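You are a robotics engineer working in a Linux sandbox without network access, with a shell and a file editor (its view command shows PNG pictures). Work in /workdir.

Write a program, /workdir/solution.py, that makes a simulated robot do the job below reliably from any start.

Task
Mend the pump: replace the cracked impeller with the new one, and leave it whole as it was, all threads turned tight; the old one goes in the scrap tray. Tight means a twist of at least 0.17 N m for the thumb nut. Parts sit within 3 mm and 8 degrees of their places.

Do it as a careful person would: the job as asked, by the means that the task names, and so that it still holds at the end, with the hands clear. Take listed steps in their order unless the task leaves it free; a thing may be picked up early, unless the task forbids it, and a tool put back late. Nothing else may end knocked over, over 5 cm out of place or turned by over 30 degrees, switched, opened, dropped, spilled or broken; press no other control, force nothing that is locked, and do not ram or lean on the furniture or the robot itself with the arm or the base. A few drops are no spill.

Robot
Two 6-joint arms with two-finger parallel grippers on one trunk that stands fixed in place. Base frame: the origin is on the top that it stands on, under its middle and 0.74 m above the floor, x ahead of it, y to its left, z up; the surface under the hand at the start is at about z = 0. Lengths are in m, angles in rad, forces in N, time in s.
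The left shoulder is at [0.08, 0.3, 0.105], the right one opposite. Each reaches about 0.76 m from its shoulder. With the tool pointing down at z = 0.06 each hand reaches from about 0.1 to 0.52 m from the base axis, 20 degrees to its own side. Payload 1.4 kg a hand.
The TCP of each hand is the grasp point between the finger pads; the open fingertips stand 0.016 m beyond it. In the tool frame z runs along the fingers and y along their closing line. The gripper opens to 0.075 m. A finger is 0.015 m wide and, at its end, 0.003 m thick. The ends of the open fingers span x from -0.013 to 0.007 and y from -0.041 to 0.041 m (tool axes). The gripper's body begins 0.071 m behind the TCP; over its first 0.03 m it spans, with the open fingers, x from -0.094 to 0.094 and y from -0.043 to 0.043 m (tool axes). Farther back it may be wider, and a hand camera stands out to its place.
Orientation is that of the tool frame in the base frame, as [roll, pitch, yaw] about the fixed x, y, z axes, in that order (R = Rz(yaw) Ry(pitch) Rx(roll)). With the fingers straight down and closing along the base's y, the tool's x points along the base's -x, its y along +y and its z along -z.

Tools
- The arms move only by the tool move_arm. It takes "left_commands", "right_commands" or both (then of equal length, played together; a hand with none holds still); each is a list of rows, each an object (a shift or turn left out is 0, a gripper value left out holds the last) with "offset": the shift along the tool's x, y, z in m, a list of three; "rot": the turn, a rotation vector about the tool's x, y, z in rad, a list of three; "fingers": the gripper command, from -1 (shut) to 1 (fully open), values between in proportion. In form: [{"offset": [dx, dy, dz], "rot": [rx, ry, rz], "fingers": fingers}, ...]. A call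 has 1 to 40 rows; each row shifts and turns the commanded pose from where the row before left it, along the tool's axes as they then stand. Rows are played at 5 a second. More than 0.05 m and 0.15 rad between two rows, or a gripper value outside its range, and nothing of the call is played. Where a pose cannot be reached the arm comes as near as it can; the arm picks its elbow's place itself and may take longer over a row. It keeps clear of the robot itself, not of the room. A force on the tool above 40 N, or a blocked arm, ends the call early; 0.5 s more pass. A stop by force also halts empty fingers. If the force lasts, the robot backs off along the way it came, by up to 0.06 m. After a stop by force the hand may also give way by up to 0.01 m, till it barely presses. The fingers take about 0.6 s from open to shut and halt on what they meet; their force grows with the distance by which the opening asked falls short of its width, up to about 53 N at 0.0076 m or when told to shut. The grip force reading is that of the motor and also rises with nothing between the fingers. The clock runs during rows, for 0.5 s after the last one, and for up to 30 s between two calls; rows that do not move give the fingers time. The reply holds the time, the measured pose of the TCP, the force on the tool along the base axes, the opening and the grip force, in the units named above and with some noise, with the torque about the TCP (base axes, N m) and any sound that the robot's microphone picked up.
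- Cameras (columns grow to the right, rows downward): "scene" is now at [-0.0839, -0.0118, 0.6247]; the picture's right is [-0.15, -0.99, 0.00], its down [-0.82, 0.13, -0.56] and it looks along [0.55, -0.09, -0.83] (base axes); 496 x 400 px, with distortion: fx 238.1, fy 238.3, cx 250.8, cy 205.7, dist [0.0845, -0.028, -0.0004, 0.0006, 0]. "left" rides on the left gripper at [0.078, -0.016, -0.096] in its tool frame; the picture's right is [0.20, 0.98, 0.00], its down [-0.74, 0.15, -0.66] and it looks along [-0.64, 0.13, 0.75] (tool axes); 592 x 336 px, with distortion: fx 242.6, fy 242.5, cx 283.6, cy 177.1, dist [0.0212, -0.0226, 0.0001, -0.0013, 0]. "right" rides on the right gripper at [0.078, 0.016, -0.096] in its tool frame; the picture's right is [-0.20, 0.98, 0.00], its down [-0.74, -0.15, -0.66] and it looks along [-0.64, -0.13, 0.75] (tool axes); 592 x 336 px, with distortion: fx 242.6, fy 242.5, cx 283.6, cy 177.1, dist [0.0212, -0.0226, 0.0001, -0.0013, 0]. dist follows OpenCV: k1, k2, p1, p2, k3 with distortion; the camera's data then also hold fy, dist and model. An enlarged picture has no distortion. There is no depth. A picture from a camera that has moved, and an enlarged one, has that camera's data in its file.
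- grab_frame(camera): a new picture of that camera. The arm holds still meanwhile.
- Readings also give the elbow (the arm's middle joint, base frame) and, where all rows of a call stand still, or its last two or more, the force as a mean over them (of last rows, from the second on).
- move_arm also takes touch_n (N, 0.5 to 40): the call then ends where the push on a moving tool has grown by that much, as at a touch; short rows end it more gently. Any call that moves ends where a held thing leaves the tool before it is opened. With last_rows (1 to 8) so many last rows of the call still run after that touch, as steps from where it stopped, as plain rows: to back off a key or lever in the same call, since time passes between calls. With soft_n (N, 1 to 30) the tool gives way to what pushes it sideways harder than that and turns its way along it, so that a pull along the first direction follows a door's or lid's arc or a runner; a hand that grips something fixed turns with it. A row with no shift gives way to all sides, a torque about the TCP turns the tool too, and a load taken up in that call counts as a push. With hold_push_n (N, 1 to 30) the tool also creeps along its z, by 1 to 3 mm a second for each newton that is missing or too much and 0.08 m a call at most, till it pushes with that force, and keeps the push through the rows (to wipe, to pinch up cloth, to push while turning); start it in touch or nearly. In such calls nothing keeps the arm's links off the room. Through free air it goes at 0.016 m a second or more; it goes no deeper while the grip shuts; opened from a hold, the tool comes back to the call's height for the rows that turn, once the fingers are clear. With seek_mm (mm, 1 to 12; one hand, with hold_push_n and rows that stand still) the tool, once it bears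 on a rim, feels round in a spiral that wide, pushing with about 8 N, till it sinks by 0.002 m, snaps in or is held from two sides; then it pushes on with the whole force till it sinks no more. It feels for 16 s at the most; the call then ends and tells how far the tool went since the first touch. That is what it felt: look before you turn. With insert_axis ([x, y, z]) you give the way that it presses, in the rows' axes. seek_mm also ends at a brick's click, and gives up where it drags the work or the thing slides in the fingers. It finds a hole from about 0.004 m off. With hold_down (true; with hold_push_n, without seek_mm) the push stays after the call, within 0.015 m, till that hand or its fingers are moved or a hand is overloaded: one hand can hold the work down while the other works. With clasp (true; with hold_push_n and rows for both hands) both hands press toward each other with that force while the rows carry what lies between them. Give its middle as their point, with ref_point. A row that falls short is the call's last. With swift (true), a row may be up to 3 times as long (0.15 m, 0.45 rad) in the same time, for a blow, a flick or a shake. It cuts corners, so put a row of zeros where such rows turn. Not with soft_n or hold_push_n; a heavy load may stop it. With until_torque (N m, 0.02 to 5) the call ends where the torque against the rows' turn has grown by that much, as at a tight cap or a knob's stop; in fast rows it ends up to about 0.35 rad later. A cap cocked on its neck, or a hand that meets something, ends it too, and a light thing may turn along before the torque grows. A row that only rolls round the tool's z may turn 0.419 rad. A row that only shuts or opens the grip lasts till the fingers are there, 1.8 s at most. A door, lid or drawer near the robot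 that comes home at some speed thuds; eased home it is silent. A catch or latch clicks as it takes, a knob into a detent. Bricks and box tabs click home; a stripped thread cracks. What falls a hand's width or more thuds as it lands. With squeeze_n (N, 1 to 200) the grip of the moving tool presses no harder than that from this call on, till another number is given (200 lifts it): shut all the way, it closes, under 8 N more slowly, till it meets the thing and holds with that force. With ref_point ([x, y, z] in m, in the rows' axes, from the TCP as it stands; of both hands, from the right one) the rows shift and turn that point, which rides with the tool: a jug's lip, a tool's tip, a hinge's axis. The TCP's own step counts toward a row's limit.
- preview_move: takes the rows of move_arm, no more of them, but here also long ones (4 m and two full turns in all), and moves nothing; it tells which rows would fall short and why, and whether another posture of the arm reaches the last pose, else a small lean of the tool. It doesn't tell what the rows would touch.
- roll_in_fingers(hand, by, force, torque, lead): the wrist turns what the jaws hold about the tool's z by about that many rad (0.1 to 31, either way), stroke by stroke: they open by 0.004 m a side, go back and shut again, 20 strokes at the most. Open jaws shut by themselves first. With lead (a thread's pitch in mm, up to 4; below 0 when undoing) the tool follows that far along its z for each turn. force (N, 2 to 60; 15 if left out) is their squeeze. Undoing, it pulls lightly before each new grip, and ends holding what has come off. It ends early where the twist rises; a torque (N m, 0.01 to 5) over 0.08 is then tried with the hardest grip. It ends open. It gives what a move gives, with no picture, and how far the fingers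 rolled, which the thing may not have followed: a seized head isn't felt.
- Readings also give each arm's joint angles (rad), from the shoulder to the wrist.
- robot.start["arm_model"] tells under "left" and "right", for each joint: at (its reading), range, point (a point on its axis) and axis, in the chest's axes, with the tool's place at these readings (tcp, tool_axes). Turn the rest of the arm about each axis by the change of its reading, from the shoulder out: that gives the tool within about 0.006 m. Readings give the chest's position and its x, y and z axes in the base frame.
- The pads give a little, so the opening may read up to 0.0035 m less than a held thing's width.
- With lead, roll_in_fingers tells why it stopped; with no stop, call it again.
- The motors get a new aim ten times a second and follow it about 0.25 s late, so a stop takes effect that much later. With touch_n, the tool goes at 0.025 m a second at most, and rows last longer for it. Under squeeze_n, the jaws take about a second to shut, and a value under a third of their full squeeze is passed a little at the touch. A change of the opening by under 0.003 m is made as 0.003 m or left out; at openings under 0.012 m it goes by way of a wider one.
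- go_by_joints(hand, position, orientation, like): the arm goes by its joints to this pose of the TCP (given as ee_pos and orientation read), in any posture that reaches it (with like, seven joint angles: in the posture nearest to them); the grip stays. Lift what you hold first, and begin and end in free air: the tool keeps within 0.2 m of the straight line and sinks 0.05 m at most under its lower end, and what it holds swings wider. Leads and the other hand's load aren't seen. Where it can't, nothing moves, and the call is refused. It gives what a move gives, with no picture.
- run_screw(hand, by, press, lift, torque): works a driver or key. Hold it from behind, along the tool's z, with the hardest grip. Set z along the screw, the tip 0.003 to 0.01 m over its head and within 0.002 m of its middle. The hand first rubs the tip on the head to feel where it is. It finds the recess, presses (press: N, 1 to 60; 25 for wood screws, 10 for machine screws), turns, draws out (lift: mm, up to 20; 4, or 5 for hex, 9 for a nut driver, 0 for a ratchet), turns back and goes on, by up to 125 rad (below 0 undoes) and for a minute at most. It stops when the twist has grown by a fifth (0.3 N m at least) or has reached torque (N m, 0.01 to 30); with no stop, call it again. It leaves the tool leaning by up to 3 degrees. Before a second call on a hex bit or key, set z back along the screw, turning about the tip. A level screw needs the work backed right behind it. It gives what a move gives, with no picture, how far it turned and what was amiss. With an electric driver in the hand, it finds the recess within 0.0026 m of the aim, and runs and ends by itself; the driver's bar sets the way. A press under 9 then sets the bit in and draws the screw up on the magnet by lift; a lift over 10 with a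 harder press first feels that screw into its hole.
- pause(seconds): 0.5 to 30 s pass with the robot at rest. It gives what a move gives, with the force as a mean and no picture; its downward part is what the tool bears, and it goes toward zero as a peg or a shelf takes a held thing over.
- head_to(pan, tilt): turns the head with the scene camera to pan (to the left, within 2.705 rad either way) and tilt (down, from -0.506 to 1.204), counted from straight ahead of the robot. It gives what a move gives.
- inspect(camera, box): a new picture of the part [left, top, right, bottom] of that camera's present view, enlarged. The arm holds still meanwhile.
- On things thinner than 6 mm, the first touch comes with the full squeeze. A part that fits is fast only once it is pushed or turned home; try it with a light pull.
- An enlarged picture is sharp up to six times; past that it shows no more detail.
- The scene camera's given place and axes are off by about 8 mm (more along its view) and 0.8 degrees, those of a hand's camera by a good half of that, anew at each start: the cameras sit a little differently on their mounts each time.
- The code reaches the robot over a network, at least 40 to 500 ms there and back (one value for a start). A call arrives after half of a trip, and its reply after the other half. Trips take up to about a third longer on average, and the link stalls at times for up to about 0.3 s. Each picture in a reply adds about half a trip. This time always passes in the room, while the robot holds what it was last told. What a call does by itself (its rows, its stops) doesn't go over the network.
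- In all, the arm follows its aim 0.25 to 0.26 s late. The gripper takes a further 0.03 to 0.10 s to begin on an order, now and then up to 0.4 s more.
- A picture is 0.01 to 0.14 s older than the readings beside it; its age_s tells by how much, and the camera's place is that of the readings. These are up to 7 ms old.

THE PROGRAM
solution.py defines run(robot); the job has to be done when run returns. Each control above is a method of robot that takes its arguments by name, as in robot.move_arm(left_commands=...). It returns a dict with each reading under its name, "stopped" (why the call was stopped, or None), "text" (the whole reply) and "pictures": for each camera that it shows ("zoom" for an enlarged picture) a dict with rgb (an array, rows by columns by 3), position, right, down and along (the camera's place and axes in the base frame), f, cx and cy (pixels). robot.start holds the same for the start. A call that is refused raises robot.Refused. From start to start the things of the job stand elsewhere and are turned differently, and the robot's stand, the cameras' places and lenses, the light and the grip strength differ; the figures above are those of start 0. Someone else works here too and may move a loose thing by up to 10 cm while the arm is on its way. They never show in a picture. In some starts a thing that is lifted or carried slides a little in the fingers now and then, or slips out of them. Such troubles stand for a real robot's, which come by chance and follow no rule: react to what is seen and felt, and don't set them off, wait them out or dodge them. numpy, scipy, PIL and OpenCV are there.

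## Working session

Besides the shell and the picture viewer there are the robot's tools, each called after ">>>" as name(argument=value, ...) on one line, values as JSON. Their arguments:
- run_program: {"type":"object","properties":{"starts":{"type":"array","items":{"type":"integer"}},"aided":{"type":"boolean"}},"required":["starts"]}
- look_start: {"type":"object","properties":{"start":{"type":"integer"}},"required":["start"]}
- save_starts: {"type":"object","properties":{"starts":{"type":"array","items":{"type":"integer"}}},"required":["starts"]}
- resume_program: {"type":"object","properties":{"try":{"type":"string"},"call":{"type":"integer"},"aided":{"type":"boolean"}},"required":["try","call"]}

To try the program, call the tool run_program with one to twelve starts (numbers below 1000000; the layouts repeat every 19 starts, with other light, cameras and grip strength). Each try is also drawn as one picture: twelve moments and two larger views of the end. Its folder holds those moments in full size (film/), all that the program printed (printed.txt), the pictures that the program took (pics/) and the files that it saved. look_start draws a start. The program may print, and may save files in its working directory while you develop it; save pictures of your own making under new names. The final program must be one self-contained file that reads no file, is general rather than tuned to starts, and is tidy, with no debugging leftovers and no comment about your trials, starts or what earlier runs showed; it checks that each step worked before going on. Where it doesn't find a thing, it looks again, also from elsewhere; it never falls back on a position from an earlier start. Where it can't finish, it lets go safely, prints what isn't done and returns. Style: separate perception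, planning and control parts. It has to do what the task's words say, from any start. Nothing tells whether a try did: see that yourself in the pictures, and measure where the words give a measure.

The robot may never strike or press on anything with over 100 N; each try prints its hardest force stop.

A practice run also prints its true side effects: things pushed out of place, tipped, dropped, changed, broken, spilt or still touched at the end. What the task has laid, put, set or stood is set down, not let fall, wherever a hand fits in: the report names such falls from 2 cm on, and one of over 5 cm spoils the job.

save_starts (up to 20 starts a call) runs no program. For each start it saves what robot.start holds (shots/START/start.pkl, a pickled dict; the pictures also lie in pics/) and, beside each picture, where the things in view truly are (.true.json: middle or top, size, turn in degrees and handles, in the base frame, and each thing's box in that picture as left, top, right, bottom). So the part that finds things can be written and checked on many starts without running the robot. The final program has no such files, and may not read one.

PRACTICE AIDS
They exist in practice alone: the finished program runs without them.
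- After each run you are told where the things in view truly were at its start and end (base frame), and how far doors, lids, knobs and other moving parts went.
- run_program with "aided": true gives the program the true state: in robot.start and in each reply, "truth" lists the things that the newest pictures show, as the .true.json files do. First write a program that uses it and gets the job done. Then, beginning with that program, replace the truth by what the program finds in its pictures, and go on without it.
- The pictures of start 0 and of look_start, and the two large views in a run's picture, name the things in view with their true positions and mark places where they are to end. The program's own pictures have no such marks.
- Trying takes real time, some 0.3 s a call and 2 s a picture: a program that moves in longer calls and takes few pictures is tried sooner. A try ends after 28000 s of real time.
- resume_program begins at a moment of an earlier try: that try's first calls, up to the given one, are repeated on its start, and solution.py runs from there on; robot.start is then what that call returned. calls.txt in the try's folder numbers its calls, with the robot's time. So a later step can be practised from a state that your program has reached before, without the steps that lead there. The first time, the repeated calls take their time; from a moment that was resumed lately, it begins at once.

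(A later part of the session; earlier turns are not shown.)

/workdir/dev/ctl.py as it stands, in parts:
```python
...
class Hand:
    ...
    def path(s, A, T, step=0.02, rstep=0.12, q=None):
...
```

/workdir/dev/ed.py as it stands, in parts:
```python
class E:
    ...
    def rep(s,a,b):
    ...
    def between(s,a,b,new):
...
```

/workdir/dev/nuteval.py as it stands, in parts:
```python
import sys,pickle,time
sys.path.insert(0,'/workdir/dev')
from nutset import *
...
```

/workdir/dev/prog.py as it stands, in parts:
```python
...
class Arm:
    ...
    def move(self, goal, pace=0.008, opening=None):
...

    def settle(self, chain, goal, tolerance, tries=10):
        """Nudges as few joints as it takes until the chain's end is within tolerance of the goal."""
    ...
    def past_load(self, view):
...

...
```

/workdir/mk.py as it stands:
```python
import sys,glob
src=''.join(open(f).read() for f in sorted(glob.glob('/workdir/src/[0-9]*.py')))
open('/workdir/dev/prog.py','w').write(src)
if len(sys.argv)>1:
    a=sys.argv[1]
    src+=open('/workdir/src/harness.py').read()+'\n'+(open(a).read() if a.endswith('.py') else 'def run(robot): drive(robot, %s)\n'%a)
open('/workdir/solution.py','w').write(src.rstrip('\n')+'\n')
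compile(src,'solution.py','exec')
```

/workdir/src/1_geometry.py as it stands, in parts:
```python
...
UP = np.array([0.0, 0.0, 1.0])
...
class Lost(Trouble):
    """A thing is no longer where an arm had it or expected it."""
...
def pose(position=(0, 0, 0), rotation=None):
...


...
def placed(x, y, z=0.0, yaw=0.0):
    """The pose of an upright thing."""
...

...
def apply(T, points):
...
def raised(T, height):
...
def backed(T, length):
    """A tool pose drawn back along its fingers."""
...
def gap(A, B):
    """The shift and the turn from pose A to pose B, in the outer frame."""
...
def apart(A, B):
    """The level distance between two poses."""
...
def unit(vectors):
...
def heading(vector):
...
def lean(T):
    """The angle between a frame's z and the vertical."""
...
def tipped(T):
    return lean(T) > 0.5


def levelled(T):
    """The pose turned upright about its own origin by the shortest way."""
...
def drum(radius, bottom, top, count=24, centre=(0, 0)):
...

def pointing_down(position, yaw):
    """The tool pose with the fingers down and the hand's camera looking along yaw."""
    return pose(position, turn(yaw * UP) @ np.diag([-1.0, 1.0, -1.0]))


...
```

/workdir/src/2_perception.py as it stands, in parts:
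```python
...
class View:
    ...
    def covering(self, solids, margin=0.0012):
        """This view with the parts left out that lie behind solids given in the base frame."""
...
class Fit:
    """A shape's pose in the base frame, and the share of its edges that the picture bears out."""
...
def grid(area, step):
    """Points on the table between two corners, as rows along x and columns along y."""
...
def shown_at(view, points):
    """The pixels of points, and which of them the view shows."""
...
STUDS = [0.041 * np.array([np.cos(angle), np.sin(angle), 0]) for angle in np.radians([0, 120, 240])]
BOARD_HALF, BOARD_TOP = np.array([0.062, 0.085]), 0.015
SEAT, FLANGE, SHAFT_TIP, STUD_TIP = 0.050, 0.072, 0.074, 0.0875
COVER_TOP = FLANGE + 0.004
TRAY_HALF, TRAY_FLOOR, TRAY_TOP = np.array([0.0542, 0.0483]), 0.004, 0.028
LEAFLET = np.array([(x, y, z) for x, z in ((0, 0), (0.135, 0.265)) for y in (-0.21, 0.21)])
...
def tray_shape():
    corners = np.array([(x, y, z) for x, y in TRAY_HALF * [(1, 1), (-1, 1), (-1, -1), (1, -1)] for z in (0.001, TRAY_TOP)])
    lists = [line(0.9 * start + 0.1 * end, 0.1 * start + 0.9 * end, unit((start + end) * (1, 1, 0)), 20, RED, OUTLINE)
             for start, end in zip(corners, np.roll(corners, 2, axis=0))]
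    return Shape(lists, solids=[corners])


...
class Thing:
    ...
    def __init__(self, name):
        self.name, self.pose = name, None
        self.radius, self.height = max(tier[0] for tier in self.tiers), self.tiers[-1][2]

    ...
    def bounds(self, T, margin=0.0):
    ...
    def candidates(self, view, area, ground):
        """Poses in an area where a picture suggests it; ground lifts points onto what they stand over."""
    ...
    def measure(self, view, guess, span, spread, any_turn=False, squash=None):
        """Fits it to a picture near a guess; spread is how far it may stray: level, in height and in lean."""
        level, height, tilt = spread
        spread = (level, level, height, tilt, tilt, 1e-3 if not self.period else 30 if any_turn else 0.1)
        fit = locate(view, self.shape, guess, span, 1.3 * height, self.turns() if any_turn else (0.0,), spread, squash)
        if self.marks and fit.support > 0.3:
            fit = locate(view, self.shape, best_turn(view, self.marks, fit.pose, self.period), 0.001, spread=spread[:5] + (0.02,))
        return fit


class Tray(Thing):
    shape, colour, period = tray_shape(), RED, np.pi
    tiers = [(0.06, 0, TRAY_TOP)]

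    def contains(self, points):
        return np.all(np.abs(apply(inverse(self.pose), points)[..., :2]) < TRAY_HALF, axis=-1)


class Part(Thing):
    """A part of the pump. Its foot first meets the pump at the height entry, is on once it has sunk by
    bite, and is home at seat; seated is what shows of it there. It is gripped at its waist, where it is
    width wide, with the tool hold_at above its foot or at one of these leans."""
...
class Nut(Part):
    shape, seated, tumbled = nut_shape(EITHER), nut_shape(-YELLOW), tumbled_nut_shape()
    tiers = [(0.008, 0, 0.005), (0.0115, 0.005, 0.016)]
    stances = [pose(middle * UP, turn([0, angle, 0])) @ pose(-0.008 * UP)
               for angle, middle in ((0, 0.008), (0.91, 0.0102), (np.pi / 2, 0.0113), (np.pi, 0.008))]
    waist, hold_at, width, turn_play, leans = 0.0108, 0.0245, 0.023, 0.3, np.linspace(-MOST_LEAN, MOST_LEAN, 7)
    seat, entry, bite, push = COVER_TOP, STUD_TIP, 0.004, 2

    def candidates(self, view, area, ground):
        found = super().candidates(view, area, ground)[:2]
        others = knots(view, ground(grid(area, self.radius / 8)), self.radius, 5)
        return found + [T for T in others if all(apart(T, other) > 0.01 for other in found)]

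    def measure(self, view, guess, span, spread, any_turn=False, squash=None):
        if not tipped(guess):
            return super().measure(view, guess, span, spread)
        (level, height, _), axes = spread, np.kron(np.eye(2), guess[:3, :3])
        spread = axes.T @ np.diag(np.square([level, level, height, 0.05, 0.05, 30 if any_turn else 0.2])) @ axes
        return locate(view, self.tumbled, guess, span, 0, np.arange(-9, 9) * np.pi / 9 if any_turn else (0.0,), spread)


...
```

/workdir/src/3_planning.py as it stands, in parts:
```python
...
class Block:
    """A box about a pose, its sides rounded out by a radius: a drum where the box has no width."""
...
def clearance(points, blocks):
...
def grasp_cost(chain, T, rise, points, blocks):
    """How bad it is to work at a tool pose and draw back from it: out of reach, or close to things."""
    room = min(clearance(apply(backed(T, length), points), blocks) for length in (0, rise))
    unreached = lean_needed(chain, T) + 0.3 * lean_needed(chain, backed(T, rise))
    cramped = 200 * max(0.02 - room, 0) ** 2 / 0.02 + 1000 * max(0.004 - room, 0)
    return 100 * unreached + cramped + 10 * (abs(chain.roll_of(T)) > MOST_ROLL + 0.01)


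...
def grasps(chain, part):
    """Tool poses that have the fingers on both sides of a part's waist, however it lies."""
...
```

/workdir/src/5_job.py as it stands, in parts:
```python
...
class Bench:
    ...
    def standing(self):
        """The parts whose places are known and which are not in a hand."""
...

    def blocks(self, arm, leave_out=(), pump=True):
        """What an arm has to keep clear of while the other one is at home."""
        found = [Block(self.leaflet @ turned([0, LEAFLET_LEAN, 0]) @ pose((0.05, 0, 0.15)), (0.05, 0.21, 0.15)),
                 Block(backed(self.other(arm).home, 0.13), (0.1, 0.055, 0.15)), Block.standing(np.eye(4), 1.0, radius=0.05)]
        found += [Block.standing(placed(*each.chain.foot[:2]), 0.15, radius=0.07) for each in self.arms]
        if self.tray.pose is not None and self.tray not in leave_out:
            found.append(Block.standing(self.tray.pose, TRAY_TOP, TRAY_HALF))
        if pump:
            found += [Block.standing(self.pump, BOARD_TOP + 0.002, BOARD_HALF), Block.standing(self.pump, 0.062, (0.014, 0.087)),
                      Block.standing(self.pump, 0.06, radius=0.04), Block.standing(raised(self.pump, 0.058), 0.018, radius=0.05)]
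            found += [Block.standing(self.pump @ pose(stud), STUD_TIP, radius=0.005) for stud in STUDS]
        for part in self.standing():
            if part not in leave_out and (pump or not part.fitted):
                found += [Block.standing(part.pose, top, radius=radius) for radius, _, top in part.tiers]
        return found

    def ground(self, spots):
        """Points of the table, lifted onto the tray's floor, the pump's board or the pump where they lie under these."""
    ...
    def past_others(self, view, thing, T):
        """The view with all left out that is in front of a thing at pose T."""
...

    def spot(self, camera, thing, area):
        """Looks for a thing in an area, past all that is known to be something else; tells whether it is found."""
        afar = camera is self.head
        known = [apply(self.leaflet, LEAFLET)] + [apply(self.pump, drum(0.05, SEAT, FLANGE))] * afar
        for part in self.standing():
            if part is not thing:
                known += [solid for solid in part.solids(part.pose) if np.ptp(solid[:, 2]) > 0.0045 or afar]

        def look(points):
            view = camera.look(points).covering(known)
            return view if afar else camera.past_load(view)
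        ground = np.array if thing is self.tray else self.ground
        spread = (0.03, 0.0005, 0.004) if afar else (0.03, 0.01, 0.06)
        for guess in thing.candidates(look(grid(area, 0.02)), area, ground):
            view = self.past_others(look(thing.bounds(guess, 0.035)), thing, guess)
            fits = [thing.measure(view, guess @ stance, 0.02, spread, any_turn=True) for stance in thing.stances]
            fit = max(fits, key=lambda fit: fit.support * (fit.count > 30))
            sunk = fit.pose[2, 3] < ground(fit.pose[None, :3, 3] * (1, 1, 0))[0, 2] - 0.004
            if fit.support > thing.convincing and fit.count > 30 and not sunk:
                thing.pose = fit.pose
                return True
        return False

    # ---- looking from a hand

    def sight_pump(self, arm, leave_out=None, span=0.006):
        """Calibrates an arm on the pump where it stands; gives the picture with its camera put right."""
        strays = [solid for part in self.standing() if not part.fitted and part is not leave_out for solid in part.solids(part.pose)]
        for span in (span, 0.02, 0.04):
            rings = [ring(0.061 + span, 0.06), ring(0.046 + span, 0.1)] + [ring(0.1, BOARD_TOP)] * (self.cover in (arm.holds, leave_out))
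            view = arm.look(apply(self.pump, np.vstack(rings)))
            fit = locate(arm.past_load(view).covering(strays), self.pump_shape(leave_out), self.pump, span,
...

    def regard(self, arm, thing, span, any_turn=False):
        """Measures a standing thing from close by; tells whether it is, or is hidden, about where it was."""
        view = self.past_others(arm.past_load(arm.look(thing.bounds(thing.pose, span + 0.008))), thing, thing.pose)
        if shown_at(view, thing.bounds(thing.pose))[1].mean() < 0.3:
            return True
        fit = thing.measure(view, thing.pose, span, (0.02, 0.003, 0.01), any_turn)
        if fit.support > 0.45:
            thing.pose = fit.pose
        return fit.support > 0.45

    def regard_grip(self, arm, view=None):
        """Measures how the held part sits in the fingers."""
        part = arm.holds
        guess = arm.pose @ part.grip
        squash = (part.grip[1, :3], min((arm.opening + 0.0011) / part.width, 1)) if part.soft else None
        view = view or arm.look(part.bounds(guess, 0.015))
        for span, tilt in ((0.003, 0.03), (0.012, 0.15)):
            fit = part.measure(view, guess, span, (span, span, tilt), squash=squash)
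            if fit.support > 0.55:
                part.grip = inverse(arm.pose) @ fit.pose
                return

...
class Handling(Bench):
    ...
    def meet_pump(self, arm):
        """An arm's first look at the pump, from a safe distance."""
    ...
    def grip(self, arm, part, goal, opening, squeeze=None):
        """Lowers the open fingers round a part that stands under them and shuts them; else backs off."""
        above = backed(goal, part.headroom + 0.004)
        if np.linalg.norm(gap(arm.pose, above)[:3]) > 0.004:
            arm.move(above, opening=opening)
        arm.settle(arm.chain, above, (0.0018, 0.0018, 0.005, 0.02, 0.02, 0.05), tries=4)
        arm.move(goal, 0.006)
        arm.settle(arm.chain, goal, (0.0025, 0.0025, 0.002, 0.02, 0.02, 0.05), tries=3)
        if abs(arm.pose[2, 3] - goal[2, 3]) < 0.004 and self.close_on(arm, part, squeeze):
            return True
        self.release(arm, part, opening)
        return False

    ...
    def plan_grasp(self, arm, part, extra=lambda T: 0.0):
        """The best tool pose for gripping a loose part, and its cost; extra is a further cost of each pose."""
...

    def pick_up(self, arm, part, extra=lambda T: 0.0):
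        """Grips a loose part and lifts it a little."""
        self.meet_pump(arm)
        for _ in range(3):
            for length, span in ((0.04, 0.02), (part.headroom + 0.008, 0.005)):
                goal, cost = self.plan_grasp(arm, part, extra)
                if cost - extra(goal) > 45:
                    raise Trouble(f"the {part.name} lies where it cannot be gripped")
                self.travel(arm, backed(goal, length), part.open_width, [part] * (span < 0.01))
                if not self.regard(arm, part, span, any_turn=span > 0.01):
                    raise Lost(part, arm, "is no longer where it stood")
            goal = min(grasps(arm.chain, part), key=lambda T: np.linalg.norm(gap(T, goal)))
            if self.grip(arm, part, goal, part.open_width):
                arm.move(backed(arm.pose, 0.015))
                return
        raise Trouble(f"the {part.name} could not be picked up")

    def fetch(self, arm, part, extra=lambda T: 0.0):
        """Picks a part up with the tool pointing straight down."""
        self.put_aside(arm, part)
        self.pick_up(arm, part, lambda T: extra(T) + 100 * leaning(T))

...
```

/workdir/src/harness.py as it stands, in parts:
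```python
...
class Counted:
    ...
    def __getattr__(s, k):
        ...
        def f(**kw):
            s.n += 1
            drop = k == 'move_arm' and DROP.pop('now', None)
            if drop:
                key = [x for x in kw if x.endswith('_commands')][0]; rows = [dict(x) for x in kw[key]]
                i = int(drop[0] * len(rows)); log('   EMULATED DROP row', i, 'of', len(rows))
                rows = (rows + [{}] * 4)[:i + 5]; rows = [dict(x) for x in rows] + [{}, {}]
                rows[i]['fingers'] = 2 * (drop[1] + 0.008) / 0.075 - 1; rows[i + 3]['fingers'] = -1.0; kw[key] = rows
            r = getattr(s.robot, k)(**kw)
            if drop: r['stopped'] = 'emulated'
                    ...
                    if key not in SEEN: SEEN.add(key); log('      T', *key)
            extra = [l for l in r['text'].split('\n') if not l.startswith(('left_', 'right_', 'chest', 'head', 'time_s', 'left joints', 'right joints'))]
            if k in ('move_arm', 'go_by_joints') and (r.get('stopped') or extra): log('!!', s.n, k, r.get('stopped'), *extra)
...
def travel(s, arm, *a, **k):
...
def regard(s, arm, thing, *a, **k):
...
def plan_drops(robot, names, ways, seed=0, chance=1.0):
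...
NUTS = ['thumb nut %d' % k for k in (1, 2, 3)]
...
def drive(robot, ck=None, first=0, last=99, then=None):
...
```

View /tmp/a.png

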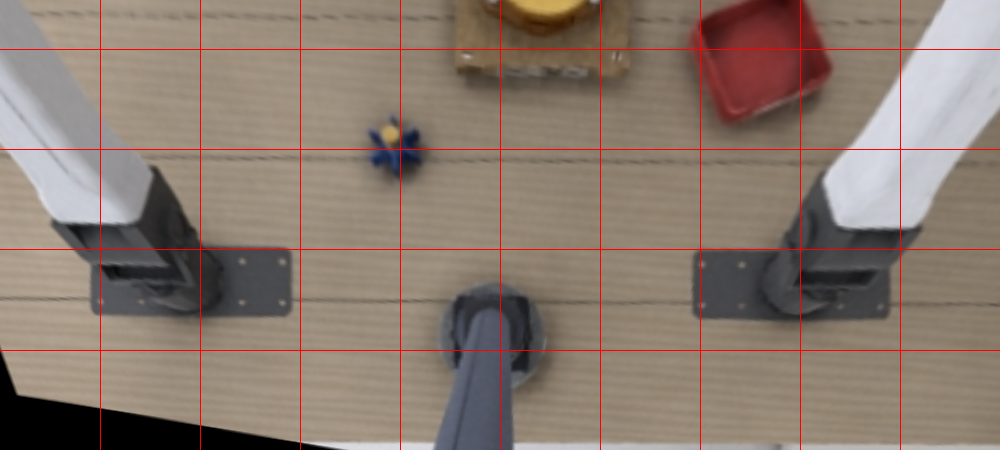

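```bash
cd /workdir && cat > /tmp/e.py <<'EOF'
import sys; sys.path.insert(0,'/workdir/dev')
from ed import E
E('src/1_geometry.py').rep("return lean(T) > 0.5","return lean(T) > 0.28").rep('''def pointing_down(''','''def box(half, bottom, top):
    return np.array([(x, y, z) for x, y in np.multiply(half, [(1, 1), (-1, 1), (-1, -1), (1, -1)]) for z in (bottom, top)])


def pointing_down(''')
p=E('src/2_perception.py')
p.rep("""    corners = np.array([(x, y, z) for x, y in TRAY_HALF * [(1, 1), (-1, 1), (-1, -1), (1, -1)] for z in (0.001, TRAY_TOP)])
""","""    corners = box(TRAY_HALF, 0.001, TRAY_TOP)
""")
p.rep("""((0, 0.008), (0.91, 0.0102),""","""((0, 0.008), (0.42, 0.0105), (0.91, 0.0102),""")
p.rep('''    seat, entry, bite, push = COVER_TOP, STUD_TIP, 0.004, 2
''','''    seat, entry, bite, push, convincing = COVER_TOP, STUD_TIP, 0.004, 2, 0.55
''')
p.rep('''        return fit


class Tray(Thing):''','''        return fit

    def recognise(self, view, near, spread):
        """Fits it in each of its stances about the place of a pose; gives the best fit of which enough shows."""
        spot = placed(*apply(near, self.height / 2 * UP)[:2], self.bounds(near)[:, 2].min(), heading(levelled(near)[:3, 0]))
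        fits = [self.measure(view, spot @ stance, 0.02, spread, any_turn=True) for stance in self.stances]
        fits = [fit for fit in fits if fit.count > 30 and self.share_shown(view, fit.pose) > 0.5]
        return max(fits + [Fit(near, 0.0)], key=lambda fit: fit.support)

    def share_shown(self, view, T):
        return shown_at(view, self.bounds(T))[1].mean()


class Tray(Thing):''')
p.rep('''        self.name, self.pose = name, None
''','''        self.name, self.pose, self.decoys = name, None, []
''')
j=E('src/5_job.py')
j.between('''    def spot(self, camera, thing, area):''','''    # ---- looking from a hand''','''    def landmarks(self, thing, afar):
        """The solids of all that could be taken for a thing but is known to be something else."""
        solids = [apply(self.leaflet, LEAFLET), drum(0.06, 0, 0.1)] + [apply(self.pump, drum(0.05, SEAT, FLANGE))] * afar
        solids += [box((0.045, 0.11), 0, 0.01) + arm.chain.foot * (1, 1, 0) for arm in self.arms]
        return solids + [solid for part in self.standing() if part is not thing
                         for solid in part.solids(part.pose) if afar or np.ptp(solid[:, 2]) > 0.0045]

    def believable(self, thing, fit):
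        """Whether a search may take a fit for the thing: it has to be better where one has misled before."""
        points = apply(fit.pose, np.linspace(0.004, thing.height - 0.004, 3)[:, None] * UP)
        sunk = thing.bounds(fit.pose)[:, 2].min() < self.ground(points * (1, 1, 0))[:, 2].min() - 0.006
        inside = clearance(points, self.pump_blocks()) < 0
        misled = sum(apart(fit.pose, decoy) < 0.012 for decoy in thing.decoys)
        return fit.support > thing.convincing + 0.15 * misled and not (sunk or inside)

    def spot(self, camera, thing, area):
        """Looks for a thing in an area; tells whether it is found."""
        afar = camera is self.head
        known = self.landmarks(thing, afar)

        def look(points):
            view = camera.look(points).covering(known)
            return view if afar else camera.past_load(view)
        overview = look(grid(area, 0.02))
        for guess in thing.candidates(overview, area, np.array if thing is self.tray else self.ground):
            if unit(overview.pose[:3, 3] - guess[:3, 3])[2] > 0.45:
                view = self.past_others(look(thing.bounds(guess, 0.035)), thing, guess)
                fit = thing.recognise(view, guess, (0.03, 0.0005, 0.004) if afar else (0.03, 0.01, 0.06))
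                if self.believable(thing, fit):
                    thing.pose = fit.pose
                    return True
        return False

''')
j.rep('''        if pump:
            found += [Block.standing(self.pump, BOARD_TOP + 0.002, BOARD_HALF), Block.standing(self.pump, 0.062, (0.014, 0.087)),
                      Block.standing(self.pump, 0.06, radius=0.04), Block.standing(raised(self.pump, 0.058), 0.018, radius=0.05)]
            found += [Block.standing(self.pump @ pose(stud), STUD_TIP, radius=0.005) for stud in STUDS]
''','''        if pump:
            found += self.pump_blocks() + [Block.standing(self.pump @ pose(stud), STUD_TIP, radius=0.005) for stud in STUDS]
''')
j.rep('''    def blocks(self, arm, leave_out=(), pump=True):''','''    def pump_blocks(self):
        """The board, the hose stubs, the body and the flange."""
        return [Block.standing(self.pump, BOARD_TOP + 0.002, BOARD_HALF), Block.standing(self.pump, 0.062, (0.014, 0.087)),
                Block.standing(self.pump, 0.06, radius=0.04), Block.standing(raised(self.pump, 0.058), 0.014, radius=0.05)]

    def blocks(self, arm, leave_out=(), pump=True):''')
j.between('''    def regard(self, arm, thing, span, any_turn=False):''','''    def regard_grip''','''    def regard(self, arm, thing, span, any_turn=False):
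        """Measures a standing thing from close by; tells whether it is, or is hidden, about where it was."""
        view = self.past_others(arm.past_load(arm.look(thing.bounds(thing.pose, span + 0.008))), thing, thing.pose)
        if thing.share_shown(view, thing.pose) < 0.3:
            return True
        spread = (0.02, 0.003, 0.01)
        fit = thing.measure(view, thing.pose, span, spread, any_turn)
        if fit.support < 0.7 and len(thing.stances) > 1:
            fit = max(fit, thing.recognise(view, thing.pose, spread), key=lambda each: each.support - 0.1 * (each is not fit))
        if fit.support > 0.45:
            thing.pose = fit.pose
        return fit.support > 0.45

''')
j.between('''    def pick_up(self, arm, part, extra=lambda T: 0.0):''','''    def fetch(''','''    def approach(self, arm, part, extra):
        """Brings the open fingers in two steps to just short of a loose part, looking at it; gives the grasp."""
        for length, span in ((0.04, 0.02), (part.headroom + 0.008, 0.005)):
            goal, cost = self.plan_grasp(arm, part, extra)
            if cost - extra(goal) > 45:
                raise Lost(part, arm, "is seen where it cannot be gripped")
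            self.travel(arm, backed(goal, length), part.open_width, [part] * (span < 0.01))
            if not self.regard(arm, part, span, any_turn=span > 0.01):
                raise Lost(part, arm, "is no longer where it stood")
        return min(grasps(arm.chain, part), key=lambda T: np.linalg.norm(gap(T, goal)))

    def pick_up(self, arm, part, extra=lambda T: 0.0):
        """Grips a loose part and lifts it a little."""
        self.meet_pump(arm)
        try:
            if not any(self.grip(arm, part, self.approach(arm, part, extra), part.open_width) for _ in range(3)):
                raise Lost(part, arm, "could not be picked up")
        except Lost:
            part.decoys.append(part.pose)
            raise
        part.decoys = []
        arm.move(backed(arm.pose, 0.015))

''')
j.rep('''        arm.move(goal, 0.006)
        arm.settle(arm.chain, goal, (0.0025, 0.0025, 0.002, 0.02, 0.02, 0.05), tries=3)
''','''        if arm.move(goal, 0.006) and arm.pose[2, 3] < goal[2, 3] + 0.01:
            arm.settle(arm.chain, goal, (0.0025, 0.0025, 0.002, 0.02, 0.02, 0.05), tries=3)
''')
E('src/3_planning.py').rep('''1000 * max(0.004 - room, 0)
''','''1000 * max(0.004 - room, 0) + 50 * (room < -0.002)
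''')
h=E('src/harness.py')
h.rep("""'time_s', 'left joints', 'right joints'))]""","""'time_s', 'left joints', 'right joints')) and 'so far' not in l]""")
EOF
python /tmp/e.py && python mk.py && ./smoke.sh '0' '7 drop=cover inplace=1' '5 move=new miss=9' '3 drop=nut' 2>&1 | tail -20; cat dev/nuteval.py dev/nutrep.py
```

```text
The pump is mended.|0 calls 358 25s clearance 0.0138 approach <genexpr> pick_up lean 1.0 glide move hover mate|
the cover slipped out of the fingers; trying again|The pump is mended.|7 calls 377 27s clearance 0.0139 approach <genexpr> pick_up lean 1.2 glide move hover mate|
the new impeller is no longer where it stood; trying again|The pump is mended.|5 calls 383 28s clearance 0.0138 approach <genexpr> pick_up lean 1.2 glide move hover mate|
the thumb nut 1 slipped out of the fingers; trying again|The pump is mended.|3 calls 358 28s clearance 0.0145 mate install fit_new lean 1.3 glide move hover mate|
import sys,pickle,time
sys.path.insert(0,'/workdir/dev')
from nutset import *
from multiprocessing import Pool
cv2.setNumThreads(1)
def work(run):
    out=[]; nut=Nut('n')
    for s in nutset([run]):
        if s['maybe'] and not s['label']: continue
        t=time.time(); spread=(0.03,0.0005,0.004) if s['head'] else (0.03,0.01,0.06)
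        fits=[nut.measure(s['view'],s['guess']@st,0.02,spread,True) for st in nut.stances]
        v=s['view']; ex=[]
        for f in fits:
            c=apply(f.pose,.008*UP); m=v.paint([apply(inverse(v.pose),x) for x in nut.solids(f.pose)]); o=v.paint([apply(inverse(v.pose),x) for x in nut.solids(f.pose,.012)])
            ins=v.channels[(m>0)&(v.covered==0)]; outs=v.channels[(o>0)&(m==0)&(v.covered==0)]
            pale=np.percentile(ins@(LIGHT-YELLOW-0*RED),80)-np.median(outs@(LIGHT-YELLOW)) if len(ins)>20 and len(outs)>20 else 0
            ex.append((f.support,f.count,np.degrees(lean(f.pose)),np.linalg.norm(c-s['true']),pale,shown_at(v,nut.bounds(f.pose))[1].mean()))
        out.append(dict(run=run,k=s['k'],label=s['label'],tilt=s['tilt'],head=s['head'],fits=np.array(ex),t=time.time()-t))
    return out
if __name__=='__main__':
    R=sum(Pool(2).map(work,sys.argv[1:],1),[]); pickle.dump(R,open('/tmp/nuteval.pkl','wb')); print(len(R),np.mean([r['t'] for r in R]))
import pickle,numpy as np
R=pickle.load(open('/tmp/nuteval.pkl','rb'))
def best(r):
    F=r['fits']; k=np.argmax(F[:,0]*(F[:,1]>30)*(F[:,5]>.5)); return k,F[k]*((F[k,1]>30)*(F[k,5]>.5))
pos=[(r,*best(r)) for r in R if r['label']]; neg=[(r,*best(r)) for r in R if not r['label']]
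print('positives: sup/pale (wrong stance marked)')
print(' '.join('%s%.2f/%.2f'%('' if abs(f[2]-r['tilt'])<20 and f[3]<.01 else '[%s:%d %d->%d]'%(r['run'][-2:],r['k'],r['tilt'],f[2]),f[0],f[4]) for r,k,f in sorted(pos,key=lambda x:x[2][0])))
print('negatives',len(neg))
print(' '.join('[%s:%d s%d]%.2f/%.2f'%(r['run'][-2:],r['k'],k,f[0],f[4]) for r,k,f in sorted(neg,key=lambda x:-x[2][0])[:22]))
```

```bash
cd /workdir && cat > dev/x_drop.py <<'E'
def run(robot):
    plan_drops(robot, NUTS, ['out', 'in'], 1, 0.2)
    plan_drops(robot, ['cover'], ['out', 'in'], 2, 0.4)
    plan_drops(robot, ['cracked impeller'], ['out'], 3, 0.5)
    plan_drops(robot, ['new impeller'], ['in'], 4, 0.5)
    drive(robot, last=14)
E
python mk.py dev/x_drop.py; cat dev/drops.py
```

```text
"""python dev/drops.py run... : the story after each drop"""
import sys,re
for run in sys.argv[1:]:
    print('=====',run); on=False; lastT=None; best=None
    def flush():
        global best
        if best: print('    ',best[1]); best=None
    for l in open('/workdir/runs/%s/log.txt'%run):
        l=re.sub(r' +',' ',l.strip()).replace('[ ','[').replace(',','')
        if 'EMULATED' in l or 'left the tool' in l: on=True; print(' '+l[:60])
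        if l.startswith('CHECKPOINT'): on=False
        if l.startswith('PRINT') and not on: on=True
        if not on: continue
        if l.startswith('T '): lastT=l; continue
        if l.startswith('FOUND') or l.startswith('PRINT') or l.startswith('!!') or l.startswith('SEEN') or l.startswith('GRASP'):
            if lastT: print('   ',lastT); lastT=None
            print('  ',l[:130].replace('; trying again',''))
```

>>> run_program(starts=[38,43,46,48,52,55,39,49,54,56,42,45], aided=true)

```text
start 38: the program ran to its end; ended at 1612 s after 855 calls; force stops 0; side effects: ip old was dropped, not set down; picture: runs/031_start38/film.png
truly, at the start (base frame, m): new impeller middle [0.19, 0.096, 0.019], turned 63.0 degrees; pump cover middle [0.33, -0.048, 0.085], turned -90.0 degrees; thumb nut middle [0.371, -0.048, 0.084], turned -90.0 degrees; thumb nut middle [0.309, -0.012, 0.084], turned -90.0 degrees; thumb nut middle [0.31, -0.084, 0.084], turned -90.0 degrees; scrap top [0.282, -0.261, 0.004], turned -67.0 degrees; scrap tray middle [0.282, -0.261, 0.014], turned -67.0 degrees; pump leaflet middle [0.601, -0.173, 0.133], turned -90.0 degrees
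truly, at the end (base frame, m): new impeller middle [0.191, 0.097, 0.019], turned 60.0 degrees; pump cover middle [0.408, -0.223, 0.013], turned -64.0 degrees; thumb nut middle [0.203, -0.053, 0.008], turned -48.0 degrees; thumb nut middle [0.212, 0.009, 0.008], turned 130.0 degrees; thumb nut middle [0.22, -0.112, 0.008], turned -15.0 degrees; cracked impeller middle [0.274, -0.141, 0.019], turned 99.0 degrees; scrap top [0.282, -0.261, 0.004], turned -67.0 degrees; scrap tray middle [0.282, -0.261, 0.014], turned -67.0 degrees; pump leaflet middle [0.601, -0.173, 0.133], turned -90.0 degrees
the thumb nut 2 slipped out of the fingers; trying again
the cover slipped out of the fingers; trying again
the cracked impeller slipped out of the fingers; trying again
the cracked impeller could not be picked up; trying again
the cracked impeller could not be picked up; trying again
the cracked impeller is no longer where it stood; trying again
the cracked impeller could not be picked up; trying again
the cracked impeller is no longer where it stood; trying again
step 5 1923, in carry_out
    self.search(lost.thing, lost.arm)
    ~~~~~~~~~~~^^^^^^^^^^^^^^^^^^^^^^
  File "solution.py", line 1503, in search
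    raise Trouble(f"the {thing.name} cannot be found")
<run_path>.Trouble: the cracked impeller cannot be found

start 43: the program ran to its end; ended at 1120 s after 575 calls; force stops 0; side effects: none; picture: runs/031_start43/film.png
truly, at the start (base frame, m): new impeller middle [0.296, 0.134, 0.019], turned 179.0 degrees; pump cover middle [0.28, -0.048, 0.085], turned -90.0 degrees; thumb nut middle [0.321, -0.048, 0.084], turned -90.0 degrees; thumb nut middle [0.259, -0.012, 0.084], turned -90.0 degrees; thumb nut middle [0.26, -0.084, 0.084], turned -90.0 degrees; scrap top [0.229, -0.256, 0.004], turned -64.0 degrees; pump leaflet middle [0.509, -0.126, 0.133], turned -78.0 degrees; scrap tray middle [0.229, -0.256, 0.014], turned -64.0 degrees
truly, at the end (base frame, m): pump cover middle [0.28, -0.048, 0.085], turned -90.0 degrees; thumb nut middle [0.321, -0.048, 0.084], turned -128.0 degrees; thumb nut middle [0.26, -0.012, 0.084], turned -3.0 degrees; thumb nut middle [0.259, -0.084, 0.084], turned 28.0 degrees; cracked impeller middle [0.225, -0.258, 0.023], turned -70.0 degrees; scrap top [0.229, -0.257, 0.004], turned -64.0 degrees; pump leaflet middle [0.509, -0.126, 0.133], turned -78.0 degrees; scrap tray middle [0.229, -0.257, 0.014], turned -64.0 degrees
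the cover slipped out of the fingers; trying again
the thumb nut 1 is not seen down on the cover; trying again

start 46: the program ran to its end; ended at 754 s after 521 calls; force stops 0; side effects: none; picture: runs/031_start46/film.png
truly, at the start (base frame, m): new impeller middle [0.25, 0.2, 0.019], turned 31.0 degrees; pump cover middle [0.33, 0.052, 0.085], turned -90.0 degrees; thumb nut middle [0.371, 0.052, 0.084], turned -90.0 degrees; thumb nut middle [0.309, 0.088, 0.084], turned -90.0 degrees; thumb nut middle [0.31, 0.016, 0.084], turned -90.0 degrees; scrap top [0.309, -0.185, 0.004], turned -105.0 degrees; scrap tray middle [0.309, -0.185, 0.014], turned -105.0 degrees; pump leaflet middle [0.521, -0.073, 0.133], turned -96.0 degrees
truly, at the end (base frame, m): new impeller middle [0.25, 0.2, 0.019], turned 31.0 degrees; pump cover middle [0.306, 0.283, 0.013], turned 147.0 degrees; thumb nut middle [0.216, 0.037, 0.008], turned -113.0 degrees; thumb nut middle [0.217, 0.115, 0.008], turned -134.0 degrees; thumb nut middle [0.214, -0.035, 0.008], turned -98.0 degrees; cracked impeller middle [0.33, 0.052, 0.069], turned -90.0 degrees; scrap top [0.309, -0.185, 0.004], turned -105.0 degrees; pump leaflet middle [0.521, -0.073, 0.133], turned -96.0 degrees; scrap tray middle [0.309, -0.185, 0.014], turned -105.0 degrees
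the cover slipped out of the fingers; trying again
the cracked impeller could not be gripped; trying again
the cracked impeller could not be gripped; trying again
the cracked impeller could not be gripped; trying again
the cracked impeller could not be gripped; trying again
the cracked impeller could not be gripped; trying again
the cracked impeller could not be gripped; trying again
step 5 .open_width)
    ~~~~~~~~~~~~~~~~~~~^^^^^^^^^^^^^^^^^^^^^^^^^^^^^^^^^^^^^^^^^^^^^^^^^^^^^
  File "solution.py", line 1547, in take_from_pump
    raise Lost(part, arm, "could not be gripped")
<run_path>.Lost: the cracked impeller could not be gripped

start 48: the program ran to its end; ended at 2364 s after 1605 calls; force stops 4, the hardest at 260 N; side effects: none; picture: runs/031_start48/film.png
truly, at the start (base frame, m): new impeller middle [0.287, 0.192, 0.019], turned 144.0 degrees; pump cover middle [0.33, 0.052, 0.085], turned -90.0 degrees; thumb nut middle [0.371, 0.052, 0.084], turned -90.0 degrees; thumb nut middle [0.309, 0.088, 0.084], turned -90.0 degrees; thumb nut middle [0.31, 0.016, 0.084], turned -90.0 degrees; scrap top [0.23, -0.159, 0.004], turned -67.0 degrees; pump leaflet middle [0.523, 0.147, 0.133], turned -94.0 degrees; scrap tray middle [0.23, -0.159, 0.014], turned -67.0 degrees
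truly, at the end (base frame, m): 
the thumb nut 2 slipped out of the fingers; trying again
the cover slipped out of the fingers; trying again
the new impeller slipped out of the fingers; trying again
the thumb nut 2 slipped out of the fingers; trying again
the thumb nut 3 slipped out of the fingers; trying again
the thumb nut 3 does not get tight; trying again
the thumb nut 3 does not get tight; trying again
the thumb nut 3 does not get tight; trying again
the pump was not recognised from the hand; trying again
the thumb nut 3 does not get tight; trying again
the thumb nut 3 could not be gripped; trying again
step 11 ine 1544, in take_from_pump
    self.sight_pump(arm)
    ~~~~~~~~~~~~~~~^^^^^
  File "solution.py", line 1349, in sight_pump
    raise Trouble("the pump was not recognised from the hand")
<run_path>.Trouble: the pump was not recognised from the hand

start 52: the program ran to its end; ended at 625 s after 418 calls; force stops 0; side effects: ip old was dropped, not set down; picture: runs/031_start52/film.png
truly, at the start (base frame, m): new impeller middle [0.251, 0.176, 0.019], turned 28.0 degrees; pump cover middle [0.33, -0.048, 0.085], turned -90.0 degrees; thumb nut middle [0.371, -0.048, 0.084], turned -90.0 degrees; thumb nut middle [0.309, -0.012, 0.084], turned -90.0 degrees; thumb nut middle [0.31, -0.084, 0.084], turned -90.0 degrees; scrap top [0.24, -0.238, 0.004], turned -102.0 degrees; scrap tray middle [0.24, -0.238, 0.014], turned -102.0 degrees; pump leaflet middle [0.532, 0.06, 0.133], turned -90.0 degrees
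truly, at the end (base frame, m): new impeller middle [0.251, 0.176, 0.019], turned 28.0 degrees; pump cover middle [0.372, -0.188, 0.013], turned -113.0 degrees; thumb nut middle [0.205, -0.047, 0.008], turned -172.0 degrees; thumb nut middle [0.218, 0.014, 0.008], turned -66.0 degrees; thumb nut middle [0.22, -0.107, 0.008], turned -27.0 degrees; cracked impeller middle [-0.04, -0.209, 0.018], turned 53.0 degrees; scrap top [0.24, -0.238, 0.004], turned -102.0 degrees; scrap tray middle [0.24, -0.238, 0.014], turned -102.0 degrees; pump leaflet middle [0.532, 0.06, 0.133], turned -90.0 degrees
the cover slipped out of the fingers; trying again
the cracked impeller slipped out of the fingers; trying again
step 5 1923, in carry_out
    self.search(lost.thing, lost.arm)
    ~~~~~~~~~~~^^^^^^^^^^^^^^^^^^^^^^
  File "solution.py", line 1503, in search
    raise Trouble(f"the {thing.name} cannot be found")
<run_path>.Trouble: the cracked impeller cannot be found

start 55: the program ran to its end; ended at 1174 s after 709 calls; force stops 0; side effects: none; picture: runs/031_start55/film.png
truly, at the start (base frame, m): new impeller middle [0.158, 0.083, 0.019], turned 84.0 degrees; pump cover middle [0.28, -0.048, 0.085], turned -90.0 degrees; thumb nut middle [0.321, -0.048, 0.084], turned -90.0 degrees; thumb nut middle [0.259, -0.012, 0.084], turned -90.0 degrees; thumb nut middle [0.26, -0.084, 0.084], turned -90.0 degrees; scrap top [0.341, -0.275, 0.004], turned -88.0 degrees; scrap tray middle [0.341, -0.275, 0.014], turned -88.0 degrees; pump leaflet middle [0.558, -0.069, 0.133], turned -91.0 degrees
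truly, at the end (base frame, m): pump cover middle [0.28, -0.049, 0.085], turned -90.0 degrees; thumb nut middle [0.321, -0.048, 0.084], turned 2.0 degrees; thumb nut middle [0.26, -0.012, 0.084], turned 38.0 degrees; thumb nut middle [0.26, -0.084, 0.084], turned 0.0 degrees; cracked impeller middle [0.343, -0.275, 0.023], turned -133.0 degrees; scrap top [0.341, -0.275, 0.004], turned -88.0 degrees; scrap tray middle [0.341, -0.275, 0.014], turned -88.0 degrees; pump leaflet middle [0.558, -0.069, 0.133], turned -91.0 degrees
the thumb nut 1 slipped out of the fingers; trying again
the thumb nut 1 slipped out of the fingers; trying again
the thumb nut 2 slipped out of the fingers; trying again
the thumb nut 1 slipped out of the fingers; trying again

start 39: the program ran to its end; ended at 726 s after 446 calls; force stops 0; side effects: none; picture: runs/031_start39/film.png
truly, at the start (base frame, m): new impeller middle [0.302, 0.117, 0.019], turned -180.0 degrees; pump cover middle [0.28, -0.048, 0.085], turned -90.0 degrees; thumb nut middle [0.321, -0.048, 0.084], turned -90.0 degrees; thumb nut middle [0.259, -0.012, 0.084], turned -90.0 degrees; thumb nut middle [0.26, -0.084, 0.084], turned -90.0 degrees; scrap top [0.192, -0.225, 0.004], turned -115.0 degrees; scrap tray middle [0.192, -0.225, 0.014], turned -115.0 degrees; pump leaflet middle [0.554, -0.077, 0.133], turned -98.0 degrees
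truly, at the end (base frame, m): new impeller middle [0.302, 0.117, 0.019], turned -180.0 degrees; pump cover middle [0.353, -0.218, 0.013], turned -95.0 degrees; thumb nut middle [0.152, -0.044, 0.008], turned 177.0 degrees; thumb nut middle [0.168, -0.099, 0.008], turned -29.0 degrees; thumb nut middle [0.165, 0.02, 0.008], turned -52.0 degrees; cracked impeller middle [0.293, -0.05, 0.092], turned -96.0 degrees; scrap top [0.192, -0.225, 0.004], turned -115.0 degrees; scrap tray middle [0.192, -0.225, 0.014], turned -115.0 degrees; pump leaflet middle [0.554, -0.077, 0.133], turned -98.0 degrees
the cover slipped out of the fingers; trying again
the cracked impeller slipped out of the fingers; trying again
step 5 1923, in carry_out
    self.search(lost.thing, lost.arm)
    ~~~~~~~~~~~^^^^^^^^^^^^^^^^^^^^^^
  File "solution.py", line 1503, in search
    raise Trouble(f"the {thing.name} cannot be found")
<run_path>.Trouble: the cracked impeller cannot be found

start 49: the program ran to its end; ended at 444 s after 318 calls; force stops 0; side effects: none; picture: runs/031_start49/film.png
truly, at the start (base frame, m): new impeller middle [0.176, -0.084, 0.019], turned 94.0 degrees; pump cover middle [0.28, 0.002, 0.085], turned -90.0 degrees; thumb nut middle [0.321, 0.002, 0.084], turned -90.0 degrees; thumb nut middle [0.259, 0.038, 0.084], turned -90.0 degrees; thumb nut middle [0.26, -0.034, 0.084], turned -90.0 degrees; scrap top [0.265, -0.207, 0.004], turned -97.0 degrees; scrap tray middle [0.265, -0.207, 0.014], turned -97.0 degrees; pump leaflet middle [0.512, 0.056, 0.133], turned -70.0 degrees
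truly, at the end (base frame, m): new impeller middle [0.176, -0.084, 0.019], turned 94.0 degrees; pump cover middle [0.257, 0.044, 0.086], turned -78.0 degrees; thumb nut middle [0.156, 0.0, 0.008], turned -99.0 degrees; thumb nut middle [0.158, 0.073, 0.008], turned -95.0 degrees; thumb nut middle [0.28, 0.148, 0.008], turned -23.0 degrees; cracked impeller middle [0.28, 0.002, 0.069], turned -90.0 degrees; scrap top [0.265, -0.207, 0.004], turned -97.0 degrees; scrap tray middle [0.265, -0.207, 0.014], turned -97.0 degrees; pump leaflet middle [0.512, 0.056, 0.133], turned -70.0 degrees
the cover slipped out of the fingers; trying again
step 4 .py", line 1923, in carry_out
    self.search(lost.thing, lost.arm)
    ~~~~~~~~~~~^^^^^^^^^^^^^^^^^^^^^^
  File "solution.py", line 1503, in search
    raise Trouble(f"the {thing.name} cannot be found")
<run_path>.Trouble: the cover cannot be found

start 54: the program ran to its end; ended at 1244 s after 775 calls; force stops 0; side effects: ip old was dropped, not set down; picture: runs/031_start54/film.png
truly, at the start (base frame, m): new impeller middle [0.382, -0.011, 0.019], turned -169.0 degrees; pump cover middle [0.28, 0.052, 0.085], turned -90.0 degrees; thumb nut middle [0.321, 0.052, 0.084], turned -90.0 degrees; thumb nut middle [0.259, 0.088, 0.084], turned -90.0 degrees; thumb nut middle [0.26, 0.016, 0.084], turned -90.0 degrees; scrap top [0.222, -0.123, 0.004], turned -93.0 degrees; scrap tray middle [0.222, -0.123, 0.014], turned -93.0 degrees; pump leaflet middle [0.535, 0.036, 0.133], turned -89.0 degrees
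truly, at the end (base frame, m): new impeller middle [0.28, 0.052, 0.069], turned -90.0 degrees; pump cover middle [0.281, 0.052, 0.085], turned -90.0 degrees; thumb nut middle [0.147, -0.004, 0.012], turned 14.0 degrees; thumb nut middle [0.174, 0.109, 0.008], turned -137.0 degrees; thumb nut middle [0.28, 0.199, 0.008], turned -30.0 degrees; cracked impeller middle [0.22, -0.124, 0.023], turned 12.0 degrees; scrap top [0.222, -0.123, 0.004], turned -93.0 degrees; scrap tray middle [0.222, -0.123, 0.014], turned -93.0 degrees; pump leaflet middle [0.535, 0.036, 0.133], turned -89.0 degrees
the cracked impeller slipped out of the fingers; trying again
the thumb nut 1 slipped out of the fingers; trying again
the thumb nut 1 does not stand where it was put; trying again
the thumb nut 1 is no longer where it stood; trying again
the thumb nut 1 is no longer where it stood; trying again
step 8 line 1923, in carry_out
    self.search(lost.thing, lost.arm)
    ~~~~~~~~~~~^^^^^^^^^^^^^^^^^^^^^^
  File "solution.py", line 1503, in search
    raise Trouble(f"the {thing.name} cannot be found")
<run_path>.Trouble: the thumb nut 1 cannot be found

start 56: the program ran to its end; ended at 404 s after 227 calls; force stops 0; side effects: none; picture: runs/031_start56/film.png
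truly, at the start (base frame, m): new impeller middle [0.206, 0.244, 0.019], turned -118.0 degrees; pump cover middle [0.33, 0.052, 0.085], turned -90.0 degrees; thumb nut middle [0.371, 0.052, 0.084], turned -90.0 degrees; thumb nut middle [0.309, 0.088, 0.084], turned -90.0 degrees; thumb nut middle [0.31, 0.016, 0.084], turned -90.0 degrees; scrap top [0.29, -0.127, 0.004], turned -117.0 degrees; pump leaflet middle [0.515, 0.11, 0.133], turned -88.0 degrees; scrap tray middle [0.29, -0.127, 0.014], turned -117.0 degrees
truly, at the end (base frame, m): new impeller middle [0.206, 0.244, 0.019], turned -118.0 degrees; pump cover middle [0.335, 0.068, 0.101], turned -90.0 degrees; thumb nut middle [0.207, 0.047, 0.008], turned -111.0 degrees; thumb nut middle [0.221, 0.11, 0.008], turned -142.0 degrees; thumb nut middle [0.222, -0.01, 0.008], turned -115.0 degrees; scrap top [0.29, -0.127, 0.004], turned -117.0 degrees; scrap tray middle [0.29, -0.127, 0.014], turned -117.0 degrees; pump leaflet middle [0.515, 0.11, 0.133], turned -88.0 degrees
the cover slipped out of the fingers; trying again
step 4 ump
    self.sight_pump(arm, span=0.035)
    ~~~~~~~~~~~~~~~^^^^^^^^^^^^^^^^^
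  File "solution.py", line 1349, in sight_pump
    raise Trouble("the pump was not recognised from the hand")
<run_path>.Trouble: the pump was not recognised from the hand

start 42: the program ran to its end; ended at 823 s after 452 calls; force stops 0; side effects: none; picture: runs/031_start42/film.png
truly, at the start (base frame, m): new impeller middle [0.166, 0.135, 0.019], turned 4.0 degrees; pump cover middle [0.28, 0.052, 0.085], turned -90.0 degrees; thumb nut middle [0.321, 0.052, 0.084], turned -90.0 degrees; thumb nut middle [0.259, 0.088, 0.084], turned -90.0 degrees; thumb nut middle [0.26, 0.016, 0.084], turned -90.0 degrees; scrap top [0.16, -0.083, 0.004], turned -127.0 degrees; pump leaflet middle [0.494, -0.005, 0.133], turned -78.0 degrees; scrap tray middle [0.16, -0.083, 0.014], turned -127.0 degrees
truly, at the end (base frame, m): new impeller middle [0.166, 0.135, 0.019], turned 4.0 degrees; pump cover middle [0.28, 0.052, 0.085], turned -90.0 degrees; thumb nut middle [0.378, 0.038, 0.01], turned 5.0 degrees; thumb nut middle [0.259, 0.088, 0.084], turned -90.0 degrees; thumb nut middle [0.259, 0.016, 0.084], turned -90.0 degrees; scrap top [0.16, -0.083, 0.004], turned -127.0 degrees; pump leaflet middle [0.494, -0.005, 0.133], turned -79.0 degrees; scrap tray middle [0.16, -0.083, 0.014], turned -127.0 degrees
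the thumb nut 1 slipped out of the fingers; trying again
the thumb nut 1 is seen where it cannot be gripped; trying again
the thumb nut 1 is seen where it cannot be gripped; trying again
the thumb nut 1 is seen where it cannot be gripped; trying again
step 1 line 1923, in carry_out
    self.search(lost.thing, lost.arm)
    ~~~~~~~~~~~^^^^^^^^^^^^^^^^^^^^^^
  File "solution.py", line 1503, in search
    raise Trouble(f"the {thing.name} cannot be found")
<run_path>.Trouble: the thumb nut 1 cannot be found

start 45: the program ran to its end; ended at 651 s after 413 calls; force stops 0; side effects: ip old was dropped, not set down; picture: runs/031_start45/film.png
truly, at the start (base frame, m): new impeller middle [0.34, 0.152, 0.019], turned -116.0 degrees; pump cover middle [0.28, -0.048, 0.085], turned -90.0 degrees; thumb nut middle [0.321, -0.048, 0.084], turned -90.0 degrees; thumb nut middle [0.259, -0.012, 0.084], turned -90.0 degrees; thumb nut middle [0.26, -0.084, 0.084], turned -90.0 degrees; scrap top [0.28, -0.272, 0.004], turned -99.0 degrees; scrap tray middle [0.28, -0.272, 0.014], turned -99.0 degrees; pump leaflet middle [0.485, -0.172, 0.133], turned -100.0 degrees
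truly, at the end (base frame, m): new impeller middle [0.34, 0.152, 0.019], turned -116.0 degrees; pump cover middle [0.144, 0.099, 0.013], turned -60.0 degrees; thumb nut middle [0.162, -0.05, 0.008], turned -31.0 degrees; thumb nut middle [0.17, 0.022, 0.008], turned -47.0 degrees; thumb nut middle [0.176, -0.118, 0.008], turned -22.0 degrees; cracked impeller middle [0.304, -0.279, 0.022], turned -176.0 degrees; scrap top [0.281, -0.273, 0.004], turned -99.0 degrees; scrap tray middle [0.281, -0.273, 0.014], turned -99.0 degrees; pump leaflet middle [0.485, -0.172, 0.133], turned -100.0 degrees
the thumb nut 2 slipped out of the fingers; trying again
the thumb nut 3 slipped out of the fingers; trying again
the cover slipped out of the fingers; trying again
the cracked impeller slipped out of the fingers; trying again
step 5 1923, in carry_out
    self.search(lost.thing, lost.arm)
    ~~~~~~~~~~~^^^^^^^^^^^^^^^^^^^^^^
  File "solution.py", line 1503, in search
    raise Trouble(f"the {thing.name} cannot be found")
<run_path>.Trouble: the cracked impeller cannot be found
```

```bash
cd /workdir; grep -n "STEP\|PRINT\|EMUL\|^!!" runs/031_start48/log.txt | cut -c1-200 | head -50
```

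```text
1:=== STEP 0 find the pump and the parts
18:=== STEP 1 take off thumb nut 1
118:=== STEP 2 take off thumb nut 2
193:   EMULATED DROP row 3 of 14
195:!! 113 move_arm emulated
197:PRINT the thumb nut 2 slipped out of the fingers; trying again
211:=== STEP 3 take off thumb nut 3
302:=== STEP 4 take off the cover
326:!! 190 move_arm stopped in row 5 (left hand): the held thing left the tool; the commanded pose is now the measured one stopped in row 5 (left hand): the held thing left the tool; the commanded pos
328:PRINT the cover slipped out of the fingers; trying again
373:=== STEP 5 put the cracked impeller in the tray
422:=== STEP 6 fit the new impeller
435:   EMULATED DROP row 4 of 13
437:!! 265 move_arm emulated heard: thud
439:PRINT the new impeller slipped out of the fingers; trying again
518:=== STEP 7 put the cover on
564:!! 339 move_arm None the left tool went since the first touch: [0.0001, -0.0008, 0.0006]
578:=== STEP 8 screw on thumb nut 1
679:=== STEP 9 screw on thumb nut 2
720:   EMULATED DROP row 10 of 16
722:!! 438 move_arm emulated heard: thud
724:PRINT the thumb nut 2 slipped out of the fingers; trying again
867:=== STEP 10 screw on thumb nut 3
882:!! 536 move_arm stopped in row 5 (left hand): the held thing left the tool; the commanded pose is now the measured one stopped in row 5 (left hand): the held thing left the tool; the commanded pos
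885:PRINT the thumb nut 3 slipped out of the fingers; trying again
945:=== STEP 11 tighten thumb nut 3
1375:!! 784 move_arm stopped in row 13 (left hand): the force on the tool passed its limit at 54 N (the readings are from after the stop); the commanded pose is now the measured one stopped in row 13 
1387:PRINT the thumb nut 3 does not get tight; trying again
1817:PRINT the thumb nut 3 does not get tight; trying again
2208:PRINT the thumb nut 3 does not get tight; trying again
2270:PRINT the pump was not recognised from the hand; trying again
2327:!! 1304 move_arm stopped in row 13 (left hand): the force on the tool passed its limit at 54 N (the readings are from after the stop); the commanded pose is now the measured one stopped in row 13
2666:PRINT the thumb nut 3 does not get tight; trying again
2771:!! 1553 move_arm stopped in row 2 (left hand): the force on the tool passed its limit at 260 N (the readings are from after the stop); the commanded pose is now the measured one stopped in row 2 
2781:!! 1557 move_arm stopped in row 3 (left hand): the force on the tool passed its limit at 165 N (the readings are from after the stop); the commanded pose is now the measured one stopped in row 3 
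2849:PRINT the thumb nut 3 could not be gripped; trying again
2868:    log('=== STEP', k, name); job.carry_out(step, *args); checkpoint(job, k)
```

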